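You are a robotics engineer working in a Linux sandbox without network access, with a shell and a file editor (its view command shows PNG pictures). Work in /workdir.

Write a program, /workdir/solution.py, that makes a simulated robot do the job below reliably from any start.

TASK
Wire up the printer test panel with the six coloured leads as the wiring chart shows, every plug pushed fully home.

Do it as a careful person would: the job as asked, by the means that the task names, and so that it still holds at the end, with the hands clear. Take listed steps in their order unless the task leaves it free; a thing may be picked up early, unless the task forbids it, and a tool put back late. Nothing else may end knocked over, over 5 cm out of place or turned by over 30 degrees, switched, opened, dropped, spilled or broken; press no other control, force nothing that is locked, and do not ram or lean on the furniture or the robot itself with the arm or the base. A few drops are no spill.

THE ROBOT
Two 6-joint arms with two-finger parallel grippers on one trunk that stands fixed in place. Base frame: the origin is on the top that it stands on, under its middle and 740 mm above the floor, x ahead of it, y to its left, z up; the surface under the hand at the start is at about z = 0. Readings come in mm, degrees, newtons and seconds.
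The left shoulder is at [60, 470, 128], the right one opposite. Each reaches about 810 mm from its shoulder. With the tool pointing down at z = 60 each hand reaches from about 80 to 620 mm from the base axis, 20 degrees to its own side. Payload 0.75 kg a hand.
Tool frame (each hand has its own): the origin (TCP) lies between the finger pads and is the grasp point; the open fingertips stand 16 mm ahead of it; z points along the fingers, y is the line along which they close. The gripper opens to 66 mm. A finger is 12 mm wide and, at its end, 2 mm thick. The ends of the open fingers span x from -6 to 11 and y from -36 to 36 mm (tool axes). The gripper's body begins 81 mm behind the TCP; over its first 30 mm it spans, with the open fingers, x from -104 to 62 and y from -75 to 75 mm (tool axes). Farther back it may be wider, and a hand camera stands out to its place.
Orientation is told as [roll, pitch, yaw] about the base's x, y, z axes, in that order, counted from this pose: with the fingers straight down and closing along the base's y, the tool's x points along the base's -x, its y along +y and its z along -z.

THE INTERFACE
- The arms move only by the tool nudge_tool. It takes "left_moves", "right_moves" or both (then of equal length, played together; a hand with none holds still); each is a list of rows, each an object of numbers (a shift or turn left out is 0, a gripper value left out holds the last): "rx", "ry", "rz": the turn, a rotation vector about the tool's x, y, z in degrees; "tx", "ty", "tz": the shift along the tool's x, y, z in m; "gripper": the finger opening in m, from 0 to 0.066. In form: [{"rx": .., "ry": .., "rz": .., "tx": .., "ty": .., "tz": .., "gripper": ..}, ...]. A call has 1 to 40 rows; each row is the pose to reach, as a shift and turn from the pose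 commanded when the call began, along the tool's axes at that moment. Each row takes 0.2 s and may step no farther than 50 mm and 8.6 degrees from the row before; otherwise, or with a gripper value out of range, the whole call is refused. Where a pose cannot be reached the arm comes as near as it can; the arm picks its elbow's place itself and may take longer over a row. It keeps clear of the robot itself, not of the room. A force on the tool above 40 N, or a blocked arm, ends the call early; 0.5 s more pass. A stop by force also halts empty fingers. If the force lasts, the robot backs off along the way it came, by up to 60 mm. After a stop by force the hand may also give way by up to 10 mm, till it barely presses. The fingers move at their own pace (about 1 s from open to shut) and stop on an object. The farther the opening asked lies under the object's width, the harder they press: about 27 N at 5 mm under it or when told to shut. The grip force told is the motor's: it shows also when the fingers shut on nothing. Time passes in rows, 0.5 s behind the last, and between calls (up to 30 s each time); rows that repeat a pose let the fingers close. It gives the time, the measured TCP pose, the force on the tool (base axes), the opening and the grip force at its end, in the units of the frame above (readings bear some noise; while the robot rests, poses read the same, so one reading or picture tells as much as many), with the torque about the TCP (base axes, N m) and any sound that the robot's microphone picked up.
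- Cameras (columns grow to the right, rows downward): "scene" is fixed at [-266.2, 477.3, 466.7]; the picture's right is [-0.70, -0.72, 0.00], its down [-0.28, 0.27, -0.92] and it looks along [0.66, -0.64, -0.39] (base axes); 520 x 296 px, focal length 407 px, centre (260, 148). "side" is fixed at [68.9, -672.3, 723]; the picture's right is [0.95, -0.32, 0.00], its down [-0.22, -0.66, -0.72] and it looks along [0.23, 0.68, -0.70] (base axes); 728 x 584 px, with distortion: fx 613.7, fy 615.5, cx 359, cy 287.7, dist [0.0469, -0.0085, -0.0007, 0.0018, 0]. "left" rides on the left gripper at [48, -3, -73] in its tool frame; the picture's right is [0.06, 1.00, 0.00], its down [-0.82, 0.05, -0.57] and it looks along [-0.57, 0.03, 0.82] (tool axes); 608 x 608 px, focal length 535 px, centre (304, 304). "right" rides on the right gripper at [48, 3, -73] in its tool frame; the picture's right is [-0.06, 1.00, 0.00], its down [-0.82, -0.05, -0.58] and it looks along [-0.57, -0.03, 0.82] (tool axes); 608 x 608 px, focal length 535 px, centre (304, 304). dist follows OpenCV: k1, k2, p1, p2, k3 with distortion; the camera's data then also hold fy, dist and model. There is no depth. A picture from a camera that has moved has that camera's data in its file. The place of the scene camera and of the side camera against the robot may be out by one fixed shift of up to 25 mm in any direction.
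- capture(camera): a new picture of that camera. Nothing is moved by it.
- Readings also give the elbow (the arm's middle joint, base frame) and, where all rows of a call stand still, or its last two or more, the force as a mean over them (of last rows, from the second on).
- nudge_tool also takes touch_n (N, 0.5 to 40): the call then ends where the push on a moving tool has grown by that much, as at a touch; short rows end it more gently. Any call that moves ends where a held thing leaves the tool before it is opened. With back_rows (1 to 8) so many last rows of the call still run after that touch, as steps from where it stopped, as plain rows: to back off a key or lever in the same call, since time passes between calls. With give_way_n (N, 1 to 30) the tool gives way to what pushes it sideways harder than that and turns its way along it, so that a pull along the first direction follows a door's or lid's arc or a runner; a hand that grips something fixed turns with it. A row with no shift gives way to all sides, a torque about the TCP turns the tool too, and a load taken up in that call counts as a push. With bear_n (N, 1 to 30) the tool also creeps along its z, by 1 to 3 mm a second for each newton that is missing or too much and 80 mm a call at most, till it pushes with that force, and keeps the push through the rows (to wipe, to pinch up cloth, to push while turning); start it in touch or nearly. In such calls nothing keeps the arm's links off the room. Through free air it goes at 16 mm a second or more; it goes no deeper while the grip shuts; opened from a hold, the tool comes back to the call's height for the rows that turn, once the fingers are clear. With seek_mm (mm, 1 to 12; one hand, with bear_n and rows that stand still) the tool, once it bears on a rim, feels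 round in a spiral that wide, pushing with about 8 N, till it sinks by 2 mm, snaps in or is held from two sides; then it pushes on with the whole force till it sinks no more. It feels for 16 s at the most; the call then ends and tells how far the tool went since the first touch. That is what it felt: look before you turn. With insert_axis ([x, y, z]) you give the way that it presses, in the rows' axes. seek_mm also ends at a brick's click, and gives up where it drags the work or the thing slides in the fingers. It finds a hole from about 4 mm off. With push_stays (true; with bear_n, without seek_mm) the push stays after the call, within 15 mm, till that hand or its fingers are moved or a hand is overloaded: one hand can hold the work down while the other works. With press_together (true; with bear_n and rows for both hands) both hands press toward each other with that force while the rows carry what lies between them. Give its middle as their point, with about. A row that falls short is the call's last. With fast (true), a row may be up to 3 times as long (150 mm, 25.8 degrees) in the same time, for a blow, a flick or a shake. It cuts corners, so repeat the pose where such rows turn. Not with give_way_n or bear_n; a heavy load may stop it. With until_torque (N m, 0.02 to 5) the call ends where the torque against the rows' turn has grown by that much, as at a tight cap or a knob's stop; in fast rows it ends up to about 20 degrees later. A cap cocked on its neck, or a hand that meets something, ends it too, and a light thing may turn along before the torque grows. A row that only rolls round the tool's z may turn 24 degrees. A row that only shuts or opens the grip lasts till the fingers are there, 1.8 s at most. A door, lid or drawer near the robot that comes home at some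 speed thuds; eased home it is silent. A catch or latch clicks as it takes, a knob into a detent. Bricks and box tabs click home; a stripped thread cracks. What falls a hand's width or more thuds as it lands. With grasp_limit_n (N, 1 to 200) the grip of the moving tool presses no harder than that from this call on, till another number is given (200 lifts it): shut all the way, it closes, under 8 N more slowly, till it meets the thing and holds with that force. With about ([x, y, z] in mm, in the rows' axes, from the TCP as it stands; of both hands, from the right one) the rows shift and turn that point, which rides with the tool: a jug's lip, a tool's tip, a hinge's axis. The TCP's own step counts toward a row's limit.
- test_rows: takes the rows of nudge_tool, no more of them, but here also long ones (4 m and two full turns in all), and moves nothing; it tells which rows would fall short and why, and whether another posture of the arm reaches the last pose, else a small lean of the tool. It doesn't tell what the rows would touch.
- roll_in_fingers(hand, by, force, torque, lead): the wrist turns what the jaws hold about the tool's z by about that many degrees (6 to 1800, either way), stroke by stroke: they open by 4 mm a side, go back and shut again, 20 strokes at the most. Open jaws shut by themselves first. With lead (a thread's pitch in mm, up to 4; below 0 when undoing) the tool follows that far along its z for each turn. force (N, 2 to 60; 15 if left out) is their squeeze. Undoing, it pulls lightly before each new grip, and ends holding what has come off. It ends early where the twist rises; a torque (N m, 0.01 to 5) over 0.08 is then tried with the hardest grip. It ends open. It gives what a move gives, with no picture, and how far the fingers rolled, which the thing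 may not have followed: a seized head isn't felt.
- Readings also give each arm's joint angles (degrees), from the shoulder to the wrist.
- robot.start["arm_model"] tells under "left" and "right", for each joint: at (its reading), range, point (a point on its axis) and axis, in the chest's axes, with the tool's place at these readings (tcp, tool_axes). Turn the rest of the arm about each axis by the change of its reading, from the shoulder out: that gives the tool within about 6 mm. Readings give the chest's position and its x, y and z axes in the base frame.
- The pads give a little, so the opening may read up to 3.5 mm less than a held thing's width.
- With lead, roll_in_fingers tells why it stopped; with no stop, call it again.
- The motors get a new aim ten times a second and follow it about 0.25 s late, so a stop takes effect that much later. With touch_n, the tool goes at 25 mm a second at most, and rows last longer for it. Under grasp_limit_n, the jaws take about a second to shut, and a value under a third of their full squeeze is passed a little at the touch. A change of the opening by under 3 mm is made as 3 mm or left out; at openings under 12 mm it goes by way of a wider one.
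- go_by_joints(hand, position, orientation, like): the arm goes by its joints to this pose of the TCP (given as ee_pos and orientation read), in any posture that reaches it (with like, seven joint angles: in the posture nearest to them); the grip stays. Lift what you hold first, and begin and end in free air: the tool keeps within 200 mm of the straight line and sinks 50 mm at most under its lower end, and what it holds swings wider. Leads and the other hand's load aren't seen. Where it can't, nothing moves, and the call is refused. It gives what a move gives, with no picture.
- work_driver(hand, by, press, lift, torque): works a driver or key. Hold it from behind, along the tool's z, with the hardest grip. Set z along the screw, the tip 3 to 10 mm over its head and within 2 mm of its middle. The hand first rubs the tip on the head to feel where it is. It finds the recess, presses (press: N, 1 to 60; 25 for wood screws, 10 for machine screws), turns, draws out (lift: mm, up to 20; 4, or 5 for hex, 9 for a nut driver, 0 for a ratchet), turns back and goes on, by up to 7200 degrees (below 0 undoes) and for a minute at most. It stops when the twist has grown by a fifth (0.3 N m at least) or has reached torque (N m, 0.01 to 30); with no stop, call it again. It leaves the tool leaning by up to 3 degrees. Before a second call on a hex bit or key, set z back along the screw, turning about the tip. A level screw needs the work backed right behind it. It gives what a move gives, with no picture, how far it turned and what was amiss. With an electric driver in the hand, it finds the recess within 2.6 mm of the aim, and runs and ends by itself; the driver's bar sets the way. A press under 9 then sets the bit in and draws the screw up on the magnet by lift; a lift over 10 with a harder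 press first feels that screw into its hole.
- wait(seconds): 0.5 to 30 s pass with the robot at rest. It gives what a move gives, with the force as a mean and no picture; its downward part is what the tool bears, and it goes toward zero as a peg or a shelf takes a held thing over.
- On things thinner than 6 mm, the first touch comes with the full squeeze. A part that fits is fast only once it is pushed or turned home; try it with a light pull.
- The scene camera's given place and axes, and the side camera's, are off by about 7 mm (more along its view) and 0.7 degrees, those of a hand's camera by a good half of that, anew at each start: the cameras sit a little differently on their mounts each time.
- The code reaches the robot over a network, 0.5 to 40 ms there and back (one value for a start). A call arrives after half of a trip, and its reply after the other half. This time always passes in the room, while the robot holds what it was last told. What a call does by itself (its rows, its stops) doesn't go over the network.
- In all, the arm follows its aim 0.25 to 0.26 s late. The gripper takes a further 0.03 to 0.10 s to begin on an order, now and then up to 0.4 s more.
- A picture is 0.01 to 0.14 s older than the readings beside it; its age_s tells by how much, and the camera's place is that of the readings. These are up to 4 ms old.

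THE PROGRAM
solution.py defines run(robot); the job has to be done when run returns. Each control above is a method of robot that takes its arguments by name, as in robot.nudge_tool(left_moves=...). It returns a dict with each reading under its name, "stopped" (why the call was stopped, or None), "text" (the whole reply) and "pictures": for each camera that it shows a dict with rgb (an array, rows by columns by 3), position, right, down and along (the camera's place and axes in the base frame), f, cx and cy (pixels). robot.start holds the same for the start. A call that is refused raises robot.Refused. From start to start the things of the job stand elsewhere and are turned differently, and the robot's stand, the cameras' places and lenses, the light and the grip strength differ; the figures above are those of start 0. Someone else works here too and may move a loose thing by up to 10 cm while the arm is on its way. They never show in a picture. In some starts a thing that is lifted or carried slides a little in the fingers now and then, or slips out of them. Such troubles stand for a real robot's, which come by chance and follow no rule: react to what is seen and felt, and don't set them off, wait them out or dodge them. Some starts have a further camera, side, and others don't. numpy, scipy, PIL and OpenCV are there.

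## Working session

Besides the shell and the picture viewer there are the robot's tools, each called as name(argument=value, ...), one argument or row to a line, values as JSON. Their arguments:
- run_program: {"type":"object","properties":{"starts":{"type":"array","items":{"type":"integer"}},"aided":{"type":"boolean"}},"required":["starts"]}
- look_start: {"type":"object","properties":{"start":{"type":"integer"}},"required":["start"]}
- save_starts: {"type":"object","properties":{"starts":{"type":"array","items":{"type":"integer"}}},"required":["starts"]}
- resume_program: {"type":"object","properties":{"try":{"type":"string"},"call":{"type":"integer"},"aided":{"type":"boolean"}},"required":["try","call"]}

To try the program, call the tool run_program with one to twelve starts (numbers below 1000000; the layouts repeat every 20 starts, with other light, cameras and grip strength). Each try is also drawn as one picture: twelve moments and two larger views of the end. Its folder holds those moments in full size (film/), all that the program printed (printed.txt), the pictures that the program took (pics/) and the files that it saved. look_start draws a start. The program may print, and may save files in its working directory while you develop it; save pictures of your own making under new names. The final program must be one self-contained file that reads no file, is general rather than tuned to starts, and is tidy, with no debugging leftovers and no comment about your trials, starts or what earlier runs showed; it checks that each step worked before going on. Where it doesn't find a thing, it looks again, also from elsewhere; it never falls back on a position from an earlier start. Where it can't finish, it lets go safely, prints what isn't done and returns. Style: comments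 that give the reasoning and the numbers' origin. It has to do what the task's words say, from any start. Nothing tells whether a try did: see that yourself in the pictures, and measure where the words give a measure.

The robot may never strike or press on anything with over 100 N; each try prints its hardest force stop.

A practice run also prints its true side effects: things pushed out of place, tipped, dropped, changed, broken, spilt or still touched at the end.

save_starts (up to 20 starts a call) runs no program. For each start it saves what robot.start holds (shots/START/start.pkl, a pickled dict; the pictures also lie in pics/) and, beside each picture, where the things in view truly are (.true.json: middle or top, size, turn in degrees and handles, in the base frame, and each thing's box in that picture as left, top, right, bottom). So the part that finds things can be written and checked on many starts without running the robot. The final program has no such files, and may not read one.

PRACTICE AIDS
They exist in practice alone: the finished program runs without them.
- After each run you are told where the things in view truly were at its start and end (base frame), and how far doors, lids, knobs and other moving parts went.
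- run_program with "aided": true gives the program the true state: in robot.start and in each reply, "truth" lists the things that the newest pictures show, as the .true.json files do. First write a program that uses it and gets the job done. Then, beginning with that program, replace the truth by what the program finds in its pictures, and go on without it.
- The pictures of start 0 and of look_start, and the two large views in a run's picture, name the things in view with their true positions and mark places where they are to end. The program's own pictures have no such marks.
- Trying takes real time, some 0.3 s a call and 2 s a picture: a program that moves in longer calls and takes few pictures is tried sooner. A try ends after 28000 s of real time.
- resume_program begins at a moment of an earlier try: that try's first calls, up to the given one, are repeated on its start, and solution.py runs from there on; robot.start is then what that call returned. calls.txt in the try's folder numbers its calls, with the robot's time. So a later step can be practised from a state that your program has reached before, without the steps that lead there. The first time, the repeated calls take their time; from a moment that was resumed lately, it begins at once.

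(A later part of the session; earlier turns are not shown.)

```bash
cd /workdir; wc -l src/*.py; ls runs; df -h /workdir | tail -1; cat src/c_arms.py
```

```text
  149 src/a_shapes.py
  381 src/b_vision.py
  253 src/c_arms.py
  559 src/d_job.py
 1342 total
002_start0
003_start0
003_start4
004_start4
005_start4
006_start11
007_start4
008_start4
009_start4
010_start4
011_start4
012_start4
013_start4
/dev/vda        252G  3.1G   79G   4% /
# --------------------------------------------------------------------------------------- arms

JOINTS = [0, 1, 3, 4, 5, 6]  # of the seven that are listed, the third never turns
# The hand cameras' stated places and turns (rotation vectors) in the tool frame.
MOUNTS = {"left": (48.0, -2.9, -73.0, -0.4895, -0.4612, 1.4597),
          "right": (47.7, 3.0, -72.7, -0.4687, -0.4977, 1.5744)}
# From the waist to the last wrist joint: how far friction keeps each joint short of its command
# (degrees), and its stiffness (N m a degree), as the joint and force readings give them.
FRICTION = np.radians([0.33, 0.65, 0.65, 0.2, 0.17, 0.3])
STIFFNESS = np.degrees([1.25, 6.0, 5.5, 1.2, 2.2, 0.5])
WAIST_LEAD = np.radians(6.9)  # the robot stops an arm as blocked with a joint 7.5 degrees behind
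# By the arm model, upper arm and forearm together and the distance from the wrist to the TCP.
ARM_LENGTH, HAND_LENGTH = 606.0, 200.0


class Chain:
    """An arm's kinematics in the base frame, from the robot's own arm model."""

    def __init__(self, model, chest):
        self.rest = np.radians(model["at"])[JOINTS]
        self.points = np.array(model["point"])[JOINTS] + chest
        self.axes = np.array(model["axis"])[JOINTS]
        self.axes /= norm(self.axes, axis=1)[:, None]
        self.low, self.high = np.radians(model["range"])[JOINTS].T
        turn = Rotation.from_matrix(np.transpose(model["tool_axes"])).as_rotvec()
        self.tool = twist(np.r_[np.add(model["tcp"], chest), turn])

    def forward(self, joints):
        """The tool's pose and Jacobian."""
        turns = Rotation.from_rotvec(self.axes * (joints - self.rest)[:, None]).as_matrix()
        frame, axes, points = np.eye(4), [], []
        for axis, point, turn in zip(self.axes, self.points, turns):
            axes.append(frame[:3, :3] @ axis)
            points.append(apply(frame, point))
            frame[:3, 3] += frame[:3, :3] @ (point - turn @ point)
            frame[:3, :3] = frame[:3, :3] @ turn
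        frame = frame @ self.tool
        return frame, np.c_[np.cross(axes, frame[:3, 3] - points), axes].T

    def inverse(self, target, joints):
        """Joint angles near the given ones that reach the target, and the miss in mm."""
        scale = np.array([1, 1, 1, 200, 200, 200])
        for _ in range(40):
            frame, jacobian = self.forward(joints)
            turn = Rotation.from_matrix(target[:3, :3] @ frame[:3, :3].T).as_rotvec()
            error = scale * np.r_[target[:3, 3] - frame[:3, 3], turn]
            if np.abs(error).max() < 0.01:
                break
            jacobian = jacobian * scale[:, None]
            step = np.linalg.solve(jacobian.T @ jacobian + 4 * np.eye(6), jacobian.T @ error)
            joints = np.clip(joints + step * min(1, 0.35 / np.abs(step).max()), self.low, self.high)
        return joints, np.abs(error).max()


class Rig:
    """Both arms and the panel's pose in the base frame, with one covariance for a Kalman filter.

    Its 30 states are, for each arm, six joint offsets and the camera's mount, then the panel.
    """

    def __init__(self, robot):
        self.robot, self.reply = robot, robot.start
        # Only where to look first: on the table ahead, where the hands work at ease.
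        self.panel = pose(400, -30, MAT_THICKNESS)
        self.arms = Arm(self, "left"), Arm(self, "right")
        self.doubt_everything()

    def call(self, control, **arguments):
        try:
            return getattr(self.robot, control)(**arguments)
        except self.robot.Refused as refusal:
            raise Setback(f"{control} was refused: {refusal}") from None

    def doubt_everything(self):
        """Joints read a few degrees off, the fingers have placed the cameras, the mat is level."""
        arm = np.r_[np.radians([2, 1.5, 1.5, 3.5, 2.5, 3.5]), 0.4, 0.4, 0.5, np.radians([0.3] * 3)]
        self.cov = np.diag(np.r_[arm, arm, 80, 80, 0.7, np.radians([0.1, 0.1, 8])] ** 2)
        self.panel = pose(*self.panel[:2, 3], MAT_THICKNESS, yaw=angles(self.panel)[2])
        for arm in self.arms:
            arm.offsets = np.zeros(6)

    def doubt_panel(self, mm, degrees):
        self.cov[24:, 24:] += spread((mm, mm, 0), (0, 0, degrees))

    def other(self, arm):
        return self.arms[arm is self.arms[0]]


class Arm:
    """One arm and its camera. Poses are in the panel's frame, unless they are called read or aim."""

    def __init__(self, rig, side):
        self.rig, self.side = rig, side
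        self.sign = 1 if side == "left" else -1
        self.states = np.r_[np.arange(12) + (0 if side == "left" else 12), 24:30]
        self.chain = Chain(rig.reply["arm_model"][side], np.array(rig.reply["chest position"]))
        self.offsets = np.zeros(6)  # true joint angles less the read ones
        self.mount = twist(np.array(MOUNTS[side]))
        self.aim, self.aim_known = self.read_pose(), True  # rows count from the last command
        # For each joint, what a command must add: a constant, and friction the way it last went.
        self.drag = np.c_[np.zeros(6), FRICTION]
        self.drag_cov = np.tile(np.diag(np.radians([0.4, 0.15]) ** 2), (6, 1, 1))
        self.way = np.zeros(6)
        # The lead in the fingers, its plug in the tool frame, and where that may be let go of.
        self.lead = self.held = self.origin = None

    def reading(self, name):
        return np.array(self.rig.reply[f"{self.side}_{name}"], float)

    def read_pose(self):
        return pose(*self.reading("ee_pos"), *self.reading("orientation")) @ DOWN

    def joints(self):
        """The read pose has finer figures than the read joint angles."""
        return self.chain.inverse(self.read_pose(), np.radians(self.reading("joint angles"))[JOINTS])[0]

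    def tool(self):
        return inv(self.rig.panel) @ self.chain.forward(self.joints() + self.offsets)[0]

    def spare_reach(self, tool):
        """How much farther the wrist could go from the shoulder."""
        wrist = apply(self.rig.panel @ tool, (0, 0, -HAND_LENGTH))
        return ARM_LENGTH - norm(wrist - self.chain.points[1])

    def send(self, aims, opening=None):
        """Commands the aims, in calls of 40 rows within a row's limits of 50 mm and 8.6 degrees."""
        aims = subdivide(self.aim, aims, 47, 8.3)
        for first in range(0, len(aims), 40):
            rows = []
            for aim in aims[first:first + 40]:
                step = untwist(inv(self.aim) @ aim)
                values = np.r_[step[:3] / 1000, np.degrees(step[3:])].tolist()
                rows.append(dict(zip(("tx", "ty", "tz", "rx", "ry", "rz"), values)))
                if opening is not None:
                    rows[-1]["gripper"] = opening / 1000
            self.rig.reply = self.rig.call("nudge_tool", **{f"{self.side}_moves": rows})
            self.aim = aim
            if self.rig.reply["stopped"]:
                for arm in self.rig.arms:  # a stop resets the commands of both
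                    arm.aim, arm.aim_known = arm.read_pose(), False
                raise Setback(f"the {self.side} arm was stopped: {self.rig.reply['stopped']}")

    def grip(self, opening):
        self.send([self.aim], opening)

    def command(self, joints, way, force=(0, 0, 0)):
        """The aim that brings the joints to these readings and has the tool push with the force."""
        jacobian = self.chain.forward(joints)[1]
        # Beyond 380 mm from the shoulder the arm sags, and its weight adds to the friction.
        stretch = max(0, abs(jacobian[2, 1]) - 380) / 200
        sag = stretch * np.radians([0, -0.6 + 0.2 * way[1], 0.3, 0, 0, 0])
        give = jacobian[:3].T @ self.rig.panel[:3, :3] / 1000 / STIFFNESS[:, None]  # for each N
        lead = self.drag[:, 0] + self.drag[:, 1] * way + sag + give @ force
        # What the soft waist cannot bear is led along the arm; the socket takes the side load.
        lead -= give[:, 1] * (lead[0] - np.clip(lead[0], -WAIST_LEAD, WAIST_LEAD)) / give[0, 1]
        return self.chain.forward(joints + lead)[0]

    def move(self, *stops, step=30, opening=None, force=None):
        """Takes the tool through the stops at step mm a row, easing into the last one.

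        Each joint's command leads by its friction. In free air (no force given), what is still
        missing at the end refines that lead.
        """
        joints = start = turned = self.joints()
        poses = [self.tool()] + subdivide(self.tool(), stops, step, 6.5)
        poses[-1:] = [between(poses[-2], poses[-1], share) for share in (0.55, 0.85, 1)]
        aims = []
        for target in poses[1:]:
            joints = self.chain.inverse(self.rig.panel @ target, joints + self.offsets)[0] - self.offsets
            moving = np.abs(joints - turned) > np.radians(0.06)
            self.way = np.where(moving, np.sign(joints - turned), self.way)
            turned = np.where(moving, joints, turned)
            aims.append(self.command(joints, self.way, (0, 0, 0) if force is None else force))
        self.send(aims, opening)
        if force is None and self.aim_known:
            if distance(self.tool(), stops[-1]) > 14:
                self.aim_known = False
                raise Setback(f"the {self.side} hand does not get where it should")
            # After a fast move the joints coast, which says little about their friction.
            noise = 0.07 if step < 8 else 0.25 if len(stops) == 1 else 0.6
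            self.learn_drag(joints - self.joints(), self.joints() - start, np.radians(noise))

    def learn_drag(self, missing, travel, noise):
        for drag, cov, way, short, far in zip(self.drag, self.drag_cov, self.way, missing, travel):
            cov[0, 0] += min(np.radians(0.3), 0.03 * abs(far) + np.radians(0.06)) ** 2
            # A joint that has stuck tells nothing, unless it should have moved.
            if abs(short) < np.radians(1.2) and max(far * way, short * way) > np.radians(0.1):
                slope = np.array([1, way])
                gain = cov @ slope / (slope @ cov @ slope + noise ** 2)
                drag += gain * short
                cov -= np.outer(gain, slope @ cov)

    def regain_aim(self):
        """After a stop the last command is unsure; a move by joints to where it is sets it."""
        if not self.aim_known:
            self.aim = self.read_pose()
            self.rig.reply = self.rig.call(
                "go_by_joints", hand=self.side, position=self.aim[:3, 3].tolist(),
                orientation=angles(self.aim @ DOWN).tolist(), like=self.reading("joint angles").tolist())
            self.aim_known = True

    def relax(self):
        """Takes any push off the tool, so that the hand does not jump when it lets go."""
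        self.way = np.zeros(6)
        self.send([self.command(self.joints(), self.way)])

    def capture(self):
        return Picture(self.rig.call("capture", camera=self.side)["pictures"][self.side])

    def look(self):
        picture = self.capture()
        for side in (1, -1):
            corners = finger_corners(self.reading("grip_width"), side)
            far, tip, near = np.split(picture.project(inv(self.mount), corners), (1, 4))
            far, near = tip[0] + 4 * (far - tip[0]), tip[2] + 8 * (near - tip[2])
            picture.hide(np.r_[far, tip, near, [[near[0, 0], 2000], [far[0, 0], 2000]]])
        return picture

    def expect_panel(self):
        """The panel in the camera's frame, its slopes by the filter's states, and the noise."""
        joints = self.joints() + self.offsets

        def seen(change):
            camera = self.chain.forward(joints + change[:6])[0] @ self.mount @ twist(change[6:12])
            return inv(camera) @ self.rig.panel @ twist(change[12:])

        panel, slopes = seen(np.zeros(18)), np.zeros((6, 30))
        slopes[:, self.states] = np.transpose([untwist(inv(panel) @ seen(change)) / 1e-4
                                               for change in 1e-4 * np.eye(18)])
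        # Constant offsets explain the hand's pose only to about 1 mm and a third of a degree.
        return panel, slopes, spread(0.9, 0.35, apply(inv(panel), (0, 0, 120)))

    def surprise(self, fit):
        """By how many standard deviations a fit of the panel differs from what is expected."""
        panel, slopes, noise = self.expect_panel()
        error = untwist(inv(panel) @ fit.pose)
        return np.sqrt(error @ inv(slopes @ self.rig.cov @ slopes.T + noise + fit.cov) @ error)

    def learn(self, fit):
        """An iterated Kalman update by a fit of the panel in this arm's picture."""
        rig, total = self.rig, np.zeros(30)
        for _ in range(3):
            panel, slopes, noise = self.expect_panel()
            gain = rig.cov @ slopes.T @ inv(slopes @ rig.cov @ slopes.T + noise + fit.cov)
            change = gain @ (untwist(inv(panel) @ fit.pose) + slopes @ total) - total
            total += change
            for arm in rig.arms:
                arm.offsets = arm.offsets + change[arm.states[:6]]
                arm.mount = arm.mount @ twist(change[arm.states[6:12]])
            rig.panel = rig.panel @ twist(change[24:])
        rig.cov = rig.cov - gain @ slopes @ rig.cov
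```

```bash
cd /workdir; cat src/d_job.py
```

```text
# ---------------------------------------------------------------------------------------- job

# The hand leans back over the cord: that keeps its body off the box, lets the camera see into the
# slot and adds reach. Beyond 35 degrees the camera would come too near the cords.
LEANS = (25, 35)
SPARE_REACH = 22  # with less, the elbow is within 30 degrees of straight
HOME = NOSE - 1.0  # a plug snaps home from about 5 mm deep, so a look tells the two apart
# The gripper's body and camera in the tool frame, where they come nearest to the work.
HAND = np.r_[grid((-104, 62), (-75, 75), (-81,)), grid((70,), (-25, 25), (-65,))]
FINGERTIPS = pose(-3.5, 0, -16)  # the tool in the frame of the point between its fingertips

# The cords are stiff: wired at both ends, one stands in an arc and covers what lies under it. In
# this order of rows and ends no arc closes over a plug that is still to be taken.
ORDER = [BOX[1], DEVICES[1], BOX[0], BOX[2], DEVICES[0], DEVICES[2],
         BOX[4], DEVICES[4], BOX[5], BOX[3], DEVICES[5], DEVICES[3]]

Grip = namedtuple("Grip", "lean entry opening")


def grasp(lean):
    """The tool in the frame of its plug: fingertips 2 behind the middle and 2 above the mat."""
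    return pose(-2, 0, -0.3, pitch=-lean) @ DOWN @ FINGERTIPS


def squared(plug):
    """The plug's pose with as much of its tilt as the hand follows: none within the 8 degrees
    that a fit may be off, and no more than keeps the lower fingertip off the mat."""
    roll, pitch, yaw = angles(plug)
    roll, pitch = (np.clip(angle, -most, most) * (abs(angle) > 8)
                   for angle, most in (((roll + 90) % 180 - 90, 30), (pitch, 15)))
    return pose(*plug[:2, 3], max(plug[2, 3], 4.3 + abs(roll) / 5), roll, pitch, yaw)


def partner(socket):
    return (BOX if socket.on_device else DEVICES)[socket.row]


def note(*things):
    pass


def show(matrix):
    return np.r_[matrix[:3, 3], angles(matrix)].round(1)


class Job:
    def __init__(self, robot):
        self.rig = Rig(robot)
        self.leads = []      # by the chart's rows
        self.loose = {}      # for each lead, where its loose plugs were last seen
        self.filled = set()  # sockets with a plug in them
        self.home = set()    # sockets whose plug was fully home at the last look
        self.parked = set()
        self.retries = 0     # of the step at hand
        self.upset = self.handled = False

    # Finding the way about

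    def sight(self, arm, picture, share=0.6):
        """The panel's pose in the picture if it is about where it is expected, else None."""
        expected, slopes, noise = arm.expect_panel()
        cov = 2 * (slopes @ self.rig.cov @ slopes.T + noise)
        fit = fit_panel(picture, expected, cov, self.filled, 4)
        note("  sight", arm.side, fit.count, round(fit.share, 2), "surprise", round(arm.surprise(fit), 1))
        if fit.count < 20 or fit.share < share or arm.surprise(fit) > 8:
            return None
        arm.learn(fit)
        return fit.pose

    def must_sight(self, arm, picture, share=0.6):
        panel = self.sight(arm, picture, share)
        if panel is None:
            raise Setback("the panel is not seen where it was")
        return panel

    def search(self, arm):
        """Looks for the panel afresh. A row of like sockets also fits one place on, so the best
        fit has to stand out from those that lie elsewhere."""
        picture = arm.look()
        fits = search_panel(picture, arm.expect_panel()[0], self.filled, 18)
        # Even such a fit gives the true tilt and heading, so a second search from it is sharper.
        fits += search_panel(picture, fits[0].pose, self.filled, 1)
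        best = max(fits, key=merit)
        rivals = [merit(fit) for fit in fits if distance(best.pose, fit.pose) > 20]
        note("  search", arm.side, round(merit(best)), round(max(rivals, default=0)), best.count, round(best.share, 2))
        if best.count < 70 or best.share < 0.7 or merit(best) < 1.15 * max(rivals, default=0):
            return None
        return best

    def room(self, arm, tool):
        """The arm's spare reach at this pose; none where a joint's range or the work is in the
        way. Cords hang up to 25 high, and motor shafts stand 54 high behind the sockets."""
        hand = apply(tool, HAND)
        if ((hand[:, 2] < np.where(hand[:, 0] > -15, 60, 30)).any()
                or arm.chain.inverse(self.rig.panel @ tool, arm.joints())[1] > 1):
            return min(0, arm.spare_reach(tool))
        return arm.spare_reach(tool)

    def within_reach(self, arm, x, y, tool):
        """From (x, y), the nearest place toward the arm's side where it holds the tool at ease."""
        while arm.spare_reach(pose(x, y) @ tool) < SPARE_REACH + 25 and y * arm.sign < 330:
            y += 10 * arm.sign
        return x, y

    def lookout(self, arm, x, y):
        """A tool pose whose picture spans the mat round (x, y) and the sockets behind it. Where
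        the arm is short of reach, the hand looks in from its own side."""
        back = np.clip(x - 88, -230, -140)
        for roll in (0, 8, 16, 24):
            tool = (pose(y=y, roll=-roll * arm.sign)
                    @ pose(back, 0, 175, pitch=11 + 0.15 * (back + 140)) @ DOWN)
            if arm.spare_reach(tool) > 40:
                break
        while arm.spare_reach(tool) < SPARE_REACH and tool[1, 3] * arm.sign < 400:
            tool = pose(y=10 * arm.sign) @ tool
        return tool

    def park(self, arm):
        """Off to its own side, at least 280 from the robot's middle, with the panel in view."""
        if arm not in self.parked:
            out = max(240, 280 - arm.sign * self.rig.panel[1, 3])
            roll = min(np.degrees(np.arctan2(out - 180, 260)), 30)
            arm.move(pose(z=max(0, 90 - arm.tool()[2, 3])) @ arm.tool(),
                     pose(-140, out * arm.sign, 190, -roll * arm.sign, 10) @ DOWN, opening=66)
            self.parked.add(arm)

    def engage(self, arm):
        self.park(self.rig.other(arm))
        self.parked.discard(arm)

    def find_mount(self, arm):
        """Places the camera against the fingers, by the median of three fits of their outline."""
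        self.park(arm)
        fits = []
        for opening in (66, 45, 24, 56, 34, 16):
            arm.grip(opening)
            fits.append(fit_fingers(arm.capture(), inv(arm.mount), arm.reading("grip_width")))
            note("  mount", opening, round(fits[-1].share, 2), show(inv(fits[-1].pose)))
            if sum(fit.share > 0.7 for fit in fits) == 3:
                break
        errors = [untwist(inv(fit.pose @ arm.mount)) for fit in sorted(fits, key=merit)[-3:]]
        arm.mount = arm.mount @ twist(np.median(errors, 0))
        arm.grip(66)

    def calibrate(self):
        """Learns the panel's pose and each arm's offsets from three views that have to agree."""
        self.rig.doubt_everything()
        for arm in self.rig.arms:
            self.engage(arm)
            views = 0
            for y in (230, 120, 10, 170, 60, 330):
                arm.move(self.lookout(arm, -60, y * arm.sign), opening=66)
                fit = self.search(arm)
                if fit and arm.surprise(fit) > 8:
                    raise Setback("the views of the panel do not agree")
                if fit:
                    arm.learn(fit)
                    note(show(self.rig.panel), np.degrees(arm.offsets).round(2))
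                    views += 1
                if views == 3:
                    break
            else:
                raise Setback("the panel is not found")
        self.parked.clear()

    def read_leads(self):
        for y, arm in itertools.product((30, 100), self.rig.arms[::-1]):
            self.engage(arm)
            tool = pose(-110, y * arm.sign, 190, pitch=-35) @ DOWN
            if arm.spare_reach(tool) < SPARE_REACH:
                continue
            arm.move(tool, opening=66)
            colours = read_chart(arm.look())
            if colours:
                # A nose fits its slot with 0.6 to spare on each side.
                self.leads = [Lead(colour, CHANNELS[colour], half - 0.6)
                              for colour, half in zip(colours, HALF_SLOTS)]
                self.loose = {lead: [] for lead in self.leads}
                print("Chart:", ", ".join(f"{a} {b}" for a, b in zip(LABELS, colours)))
                return
        raise Setback("the chart cannot be read")

    def view_mat(self, arm, x, y):
        self.parked.discard(arm)
        arm.move(self.lookout(arm, x, y), opening=66)
        picture = arm.look()
        panel = self.must_sight(arm, picture, 0.7)
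        for socket in self.filled:
            picture.hide_body(panel @ plugged(socket), BODY)
        return MatView(picture, panel)

    def survey(self, x, y):
        """Looks at the mat round (x, y) and brings what is known of the plugs there up to date.
        The hand at work keeps the job of looking while it can do so without much of a slant."""
        def ease(arm):
            return arm.spare_reach(pose(x - 88, y, 175) @ DOWN) + 90 * (arm not in self.parked)

        arm = max(self.rig.arms, key=ease)
        self.engage(arm)
        view = self.view_mat(arm, x, y)
        for lead, before in self.loose.items():
            if self.missing(lead):
                found = view.plugs(lead)
                self.loose[lead] = found + [
                    plug for plug in before if not view.picture.shows(view.panel @ plug, BODY).all()
                    and all(distance(plug, other) > 15 for other in found)]
        return view

    def missing(self, lead):
        row = self.leads.index(lead)
        return len({BOX[row], DEVICES[row]} - self.filled)

    def find_plug(self, socket):
        """The loose plug for the socket, and a view with that plug near its middle. Of two, the
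        one that lies toward the socket's end of the lead is taken, so the cord makes no loop."""
        lead = self.leads[socket.row]
        side = np.sign(socket.y)
        sweep = [(x, side * y) for x, ys in ((-60, (80, 280, 180)), (-170, (180, 320, 40, -120)),
                                             (-60, (-80, -280))) for y in ys]
        view, centre = None, None
        for _ in range(len(sweep) + 4):
            plugs = self.loose[lead]
            if plugs and (len(plugs) >= self.missing(lead) or not sweep):
                plug = max(plugs, key=lambda plug: plug[1, 3] * (socket.y - partner(socket).y))
                if view and norm(plug[:2, 3] - centre) < 50:
                    note("PLUG", socket.name, lead.colour, show(plug), len(plugs))
                    self.loose[lead] = [other for other in plugs if other is not plug]
                    return view, plug
                centre = plug[:2, 3]
            elif sweep:
                centre = np.array(sweep.pop(0))
            else:
                break
            view = self.survey(*centre)
        raise Setback(f"no loose {lead.colour} plug is found")

    # Taking and laying a plug

    def choose_entry(self, view, plug):
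        """Where along the plug, and how wide open, the fingers come down on the least of any
        cord. They slide to their place from there, which pushes a cord off the plug."""
        def cost(choice):
            entry, opening = choice
            across = np.arange(9, opening / 2 + 3, 1.5)
            swept = grid(np.arange(-8, 4.1, 2) + entry, np.r_[across, -across], (-3, 4, 11))
            swept = apply(squared(plug), swept)
            return (view.clutter(swept, plug) + (swept[:, 0].max() > -2)
                    + (abs(entry) + 30 - opening) / 500)

        choices = sorted(itertools.product((-8, -4, 0, 4, 8, 12, 16), (30, 24)), key=cost)
        note("  entry", [(c, round(float(cost(c)), 3)) for c in choices[:3]], round(cost((0, 30)), 3))
        return choices[self.retries]

    def take(self, arm, lead, plug, grip):
        """Comes down on the plug, seeing it anew on the way, and shuts the fingers on it."""
        hold = grasp(grip.lean)
        # At the first look the fingertips are still above all that stands on the panel.
        for back, height, step in ((30, 65, 30), (0, 13, 10)):
            tool = pose(z=height) @ squared(plug) @ pose(grip.entry - back) @ hold
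            arm.move(tool, step=step, opening=grip.opening)
            picture = arm.look()
            self.sight(arm, picture)
            camera = arm.tool() @ arm.mount
            fit = fit_plug(picture, lead, inv(camera) @ plug, spread((3, 3, 1.5), (6, 6, 6)), 4)
            plug = camera @ fit.pose
            note("  close", height, show(plug), fit.count, round(fit.share, 2), "tool", show(inv(squared(plug)) @ arm.tool() @ inv(hold))[:3])
            if fit.share < 0.5:
                raise Setback(f"the {lead.colour} plug is not where it was")
        self.handled = True
        for shift in sorted({grip.entry, 0}, key=abs, reverse=True):
            arm.move(squared(plug) @ pose(shift) @ hold, step=4)
        note("  down", show(inv(squared(plug)) @ arm.tool() @ inv(hold)))
        # The fingers square and centre the plug; its place along them and its pitch stay.
        off = hold @ inv(arm.tool()) @ plug
        arm.held = inv(hold) @ pose(off[0, 3], 0, off[2, 3], pitch=angles(off)[1])
        arm.lead, arm.origin = lead, arm.tool()
        arm.grip(0)
        self.inspect(arm)

    def inspect(self, arm, nose=True):
        """A picture in which the held plug is fitted anew, since it may slide, and then masked."""
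        picture, prior = arm.look(), inv(arm.mount) @ arm.held
        fit = fit_plug(picture, arm.lead, prior, spread(0.5, 1.5), 1, nose, held=True)
        if fit.share < 0.85:
            wide = fit_plug(picture, arm.lead, prior, spread((3, 1, 3), (3, 10, 3)), 4, nose, held=True)
            fit = max(fit, wide, key=merit)
        note("  held", show(grasp(25) @ arm.mount @ fit.pose), fit.count, round(fit.share, 2), arm.reading("grip_width"))
        # The pads give, so the 16 wide plug reads about 15; with a cord beside it, 17 or more.
        if fit.share < 0.4 or not 12 < arm.reading("grip_width") < 16.5:
            raise Setback(f"the {arm.lead.colour} plug is not well in the fingers")
        arm.held = arm.mount @ fit.pose
        picture.hide_body(fit.pose, np.r_[BODY, nose_corners(arm.lead)])
        return picture

    def release(self, arm):
        arm.relax()
        arm.grip(24)
        arm.lead = None
        arm.move(pose(-3, 0, 15) @ arm.tool(), pose(-10, 0, 40) @ arm.tool(), step=12)

    def carry(self, arm, goal):
        """Lifts the plug over the others and takes it to above the goal. A long way leads round
        by the front of the mat, so that the lead's other end is not dragged under a cord."""
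        start = arm.tool() @ arm.held
        arm.move(pose(-6, 0, max(0, 45 - start[2, 3])) @ arm.tool(), step=15)
        self.inspect(arm)
        stops = [pose(z=48 - goal[2, 3]) @ goal]
        if abs(goal[1, 3] - start[1, 3]) > 180 and self.missing(arm.lead) == 2:
            stops[:0] = [pose(-160, between(start, goal, share)[1, 3], 50) for share in (0.25, 0.85)]
        arm.move(*[stop @ inv(arm.held) for stop in stops], step=20)

    def lay(self, arm, tool):
        """Lowers the held plug from above till the tool has this pose, and lets go."""
        arm.move(pose(z=40) @ tool, pose(z=8) @ tool, step=12)
        arm.move(pose(z=0.5) @ tool, step=4)
        self.loose[arm.lead].append(tool @ arm.held)
        self.release(arm)

    def fetch(self, socket):
        """Takes the socket's plug in a hand that can also push it in, and gives that arm. If no
        hand can do both, one of them first lays the plug out straight and nearer."""
        def ease(choice, *places):
            arm, lean = choice
            return min(self.room(arm, pose(z=z) @ place @ grasp(lean)) for place in places for z in (0, 45))

        def best(leans, *places):
            for lean in leans:
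                choice = max(((arm, lean) for arm in self.rig.arms), key=lambda c: ease(c, *places))
                note("  ease", choice[0].side, lean, round(ease(choice, *places)))
                if ease(choice, *places) > SPARE_REACH:
                    return choice
            return None, None

        lead = self.leads[socket.row]
        for _ in range(3):
            view, plug = self.find_plug(socket)
            fingers = self.choose_entry(view, plug)
            arm, lean = best(LEANS, squared(plug), plugged(socket))
            if arm:
                self.engage(arm)
                self.take(arm, lead, plug, Grip(lean, *fingers))
                return arm
            arm, lean = best(LEANS + (10, 0), squared(plug))
            pusher = best(LEANS, plugged(socket))[0]
            if not arm or not pusher:
                break
            near = self.within_reach(arm, -150, socket.y, pose(z=50) @ grasp(lean))
            self.engage(arm)
            place = pose(z=5) @ self.view_mat(arm, *near).clear_place(near, lambda place: min(
                ease((arm, lean), place), ease((pusher, LEANS[0]), place)) > SPARE_REACH + 10)
            note("FERRY", show(place))
            self.take(arm, lead, plug, Grip(lean, *fingers))
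            self.carry(arm, place)
            self.inspect(arm)
            self.lay(arm, place @ inv(arm.held))
        raise Setback(f"the {lead.colour} plug cannot be brought to its socket")

    # Pushing a plug in

    def brace(self, arm, socket):
        """The free hand holds the panel down and back, since a firm push would slide it. Its view
        also makes sure of the panel: from close by, one socket looks like the next."""
        fingers = pose(roll=-15 * arm.sign) @ DOWN @ FINGERTIPS
        # The grippers are 150 wide, so 185 apart they are clear of each other.
        near = self.within_reach(arm, -110, socket.y + 215 * arm.sign, fingers)
        place = self.view_mat(arm, *near).clear_place(near, lambda place: (
            (place[1, 3] - socket.y) * arm.sign > 185 and arm.spare_reach(place @ fingers) > SPARE_REACH))
        arm.move(pose(z=35) @ place @ fingers, opening=0)
        arm.move(place @ fingers, step=8, force=(0, 0, -6))
        note("BRACE", show(place)[:2], show(arm.tool() @ inv(fingers))[:3], arm.reading("ft_force"))
        arm.move(arm.tool(), force=(-8, 0, -20))
        note("  brace", show(arm.tool() @ inv(fingers))[:3], arm.reading("ft_force"))

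    def line_up(self, arm, socket, depth, rise):
        """Holds the plug before the socket and looks. What it gives turns a pose in the panel's
        frame into the one to ask of the arm, whose model is still a little off."""
        arm.move(pose(z=rise) @ plugged(socket, depth) @ inv(arm.held), step=7)
        panel = self.must_sight(arm, self.inspect(arm))
        fix = arm.tool() @ arm.mount @ panel
        note("LINE", self.tip(arm, socket, fix).round(1), "fix", show(fix @ mouth(socket)) - show(mouth(socket)))
        return fix

    def tip(self, arm, socket, fix):
        """Where the held plug's tip is against the socket's mouth, by the joints' readings."""
        return apply(inv(fix @ mouth(socket)) @ arm.tool() @ arm.held, (TIP, 0, 0))

    def enter(self, arm, socket, fix):
        """Brings the nose into the slot; close up, the plug hides it, so readings lead from here."""
        hold = inv(arm.held)
        for depth in (-8, -4, -2, -1.5, -1):
            arm.move(fix @ plugged(socket, depth) @ hold, step=2)
            tip = self.tip(arm, socket, fix)
            note("  near", tip.round(1))
            if depth > -5 and np.abs(tip[1:]).max() < 0.7:
                break
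        # The chamfer forgives 1.3 mm. A nose that meets the face is slid over it under a light push.
        lead_by = np.zeros(3)
        for force in (0, 3, 4, 4):
            arm.move(fix @ pose(*lead_by) @ plugged(socket, 3) @ hold, step=1.5, force=(force, 0, 0))
            self.inspect(arm, nose=False)
            tip = self.tip(arm, socket, fix)
            note("  touch", tip.round(1), arm.reading("ft_force"))
            if tip[0] > 0.8 and np.abs(tip[1:]).max() < 1.0 or tip[0] > 2.5:
                break
            lead_by[1:] -= np.clip(tip[1:], -1.5, 1.5)
        return fix @ plugged(socket, 0) @ hold

    def push_home(self, arm, socket, fix, line):
        """Pushes harder step by step till the plug has snapped home, and firmly in any case. The
        tool keeps to the line through the given pose, however the plug turns in the fingers."""
        depth = self.tip(arm, socket, fix)[0]
        for force in (7, 12, 17, 21, 25, 29, 33):
            ahead = arm.tool()[0, 3] - line[0, 3] + np.clip(NOSE - depth, 0, 1.5)
            arm.move(pose(ahead) @ line, step=2, force=(force, 0, 0))
            self.inspect(arm, nose=False)
            felt = norm(arm.reading("ft_force"))
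            depth = self.tip(arm, socket, fix)[0] - felt / 25  # the links bend by 1 mm at 25 N
            note("  push", force, round(depth, 1), self.tip(arm, socket, fix).round(1), arm.reading("ft_force"), self.rig.other(arm).reading("ft_force"), show(self.rig.other(arm).tool())[:3])
            if depth > 2.5:
                self.filled.add(socket)
                arm.origin = arm.tool()
            if depth > HOME and force >= 17:
                break
            if felt > 34 or felt > 17 and depth < 0.7:  # the robot stops at 40; or it is on the face
                break
        self.rig.doubt_panel(1, 0.1)

    def insert(self, arm, socket):
        self.carry(arm, plugged(socket, -32))
        self.brace(self.rig.other(arm), socket)
        self.line_up(arm, socket, -25, 12)
        for lift in (0, 0.8, -0.8):  # height is what the camera gauges least well
            fix = self.line_up(arm, socket, -14, 0) @ pose(z=lift)
            self.push_home(arm, socket, fix, self.enter(arm, socket, fix))
            if socket in self.filled:
                self.release(arm)
                return
            arm.relax()
        raise Setback("the plug does not enter")

    def push_again(self, arm, socket, plug, lean):
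        self.brace(self.rig.other(arm), socket)
        self.take(arm, self.leads[socket.row], squared(plug), Grip(lean, 0, 24))
        self.push_home(arm, socket, arm.tool() @ arm.held @ inv(plug), arm.tool())
        self.release(arm)

    def gauge(self, arm, socket, lean):
        """How deep the plug sits in the socket, as seen from just above it with the fingers open."""
        lead = self.leads[socket.row]
        self.engage(arm)
        arm.move(pose(-15, 0, 50) @ plugged(socket) @ grasp(lean), opening=66)
        picture = arm.look()
        panel = self.must_sight(arm, picture)
        fit = max((fit_plug(picture, lead, panel @ plugged(socket, depth), spread((2, 0.3, 0.2), 1), 2.5,
                            nose=False) for depth in (NOSE, 3)), key=merit)
        depth = apply(inv(panel) @ fit.pose, (TIP, 0, 0))[0]
        slot = picture.sample(picture.rgb, picture.project(panel @ mouth(socket), grid((0,), (-2, 0, 2), (0,))))
        note("SEATED", socket.name, round(depth, 1), fit.count, round(fit.share, 2), slot.max().round())
        if fit.share > 0.45:
            return depth
        if slot.max() < 60:  # an empty slot is nearly black
            self.filled.discard(socket)
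            self.loose[lead].append(plugged(socket, -30))
        raise Setback(f"the {lead.colour} plug is not seen in it")

    def wire(self, socket):
        """Sees to it that the socket's plug is in it and fully home."""
        self.home.discard(socket)
        arms = self.rig.arms
        if socket not in self.filled:
            arms = [self.fetch(socket)]
            self.insert(arms[0], socket)
        arm = max(arms, key=lambda arm: arm.spare_reach(plugged(socket) @ grasp(LEANS[0])))
        lean = LEANS[int(arm.spare_reach(plugged(socket) @ grasp(LEANS[0])) < SPARE_REACH)]
        for _ in range(3):
            depth = self.gauge(arm, socket, lean)
            if depth > HOME:
                self.home.add(socket)
                return
            self.push_again(arm, socket, plugged(socket, depth), lean)
        raise Setback("the plug does not go home")

    # Setbacks

    def clear_hands(self):
        """Lifts the hands off the work. A plug that is in its socket or on the mat is left there."""
        for arm in self.rig.arms:
            if arm.lead and (arm.reading("grip_width") < 6 or distance(arm.tool(), arm.origin) < 10):
                self.loose[arm.lead].append(arm.tool() @ arm.held)
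                self.release(arm)
            elif arm.tool()[2, 3] < 70:
                back = pose(-15 if arm.lead else 0) @ arm.tool()
                arm.move(back, pose(z=75 - back[2, 3]) @ back, step=10)
            arm.regain_aim()

    def find_panel_again(self):
        arms = [arm for arm in self.rig.arms if not arm.lead]
        for arm in arms:
            self.park(arm)
            if self.sight(arm, arm.look(), 0.8) is not None:
                return
        self.rig.doubt_panel(80, 8)
        for y, arm in itertools.product((None, 130, 280), arms):
            if y:
                self.parked.discard(arm)
                arm.move(self.lookout(arm, -60, y * arm.sign))
            fit = self.search(arm)
            if fit:
                arm.learn(fit)
                note("MOVED", show(self.rig.panel))
                break
        self.parked.clear()
        for arm in arms:
            self.park(arm)

    def recover(self):
        """Gets the hands clear, finds the panel again in case it was moved, and puts a held plug
        back where it came from."""
        self.clear_hands()
        if self.leads:
            self.find_panel_again()
        for arm in self.rig.arms:
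            if arm.lead:
                self.lay(arm, arm.origin)
        self.upset = False

    def attempt(self, name, step, *arguments):
        """Tries a step up to four times, and tells whether it worked."""
        for self.retries in range(4):
            try:
                if self.upset:
                    self.recover()
                step(*arguments)
                return True
            except Setback as setback:
                print(f"{name}: {setback}")
                note("SETBACK", name, setback)
                self.upset = True
        return False

    def do(self):
        for arm in self.rig.arms:
            self.attempt(f"{arm.side} camera", self.find_mount, arm)
        if self.attempt("panel", self.calibrate) and self.attempt("chart", self.read_leads):
            # One cord may tug at another, so the last round has to be one that only looks.
            for sockets in [ORDER] + 3 * [sorted(SOCKETS, key=lambda socket: socket.y)]:
                self.handled = False
                if not all([self.attempt(socket.name, self.wire, socket) for socket in sockets]):
                    self.attempt("panel", self.calibrate)
                elif not self.handled:
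                    break
        for arm in self.rig.arms:
            self.attempt(f"{arm.side} hand", self.park, arm)
        undone = [socket.name for socket in SOCKETS if socket not in self.home]
        print("Not done: " + ", ".join(undone) if undone else "All twelve plugs are home.")


def run(robot):
    Job(robot).do()
```

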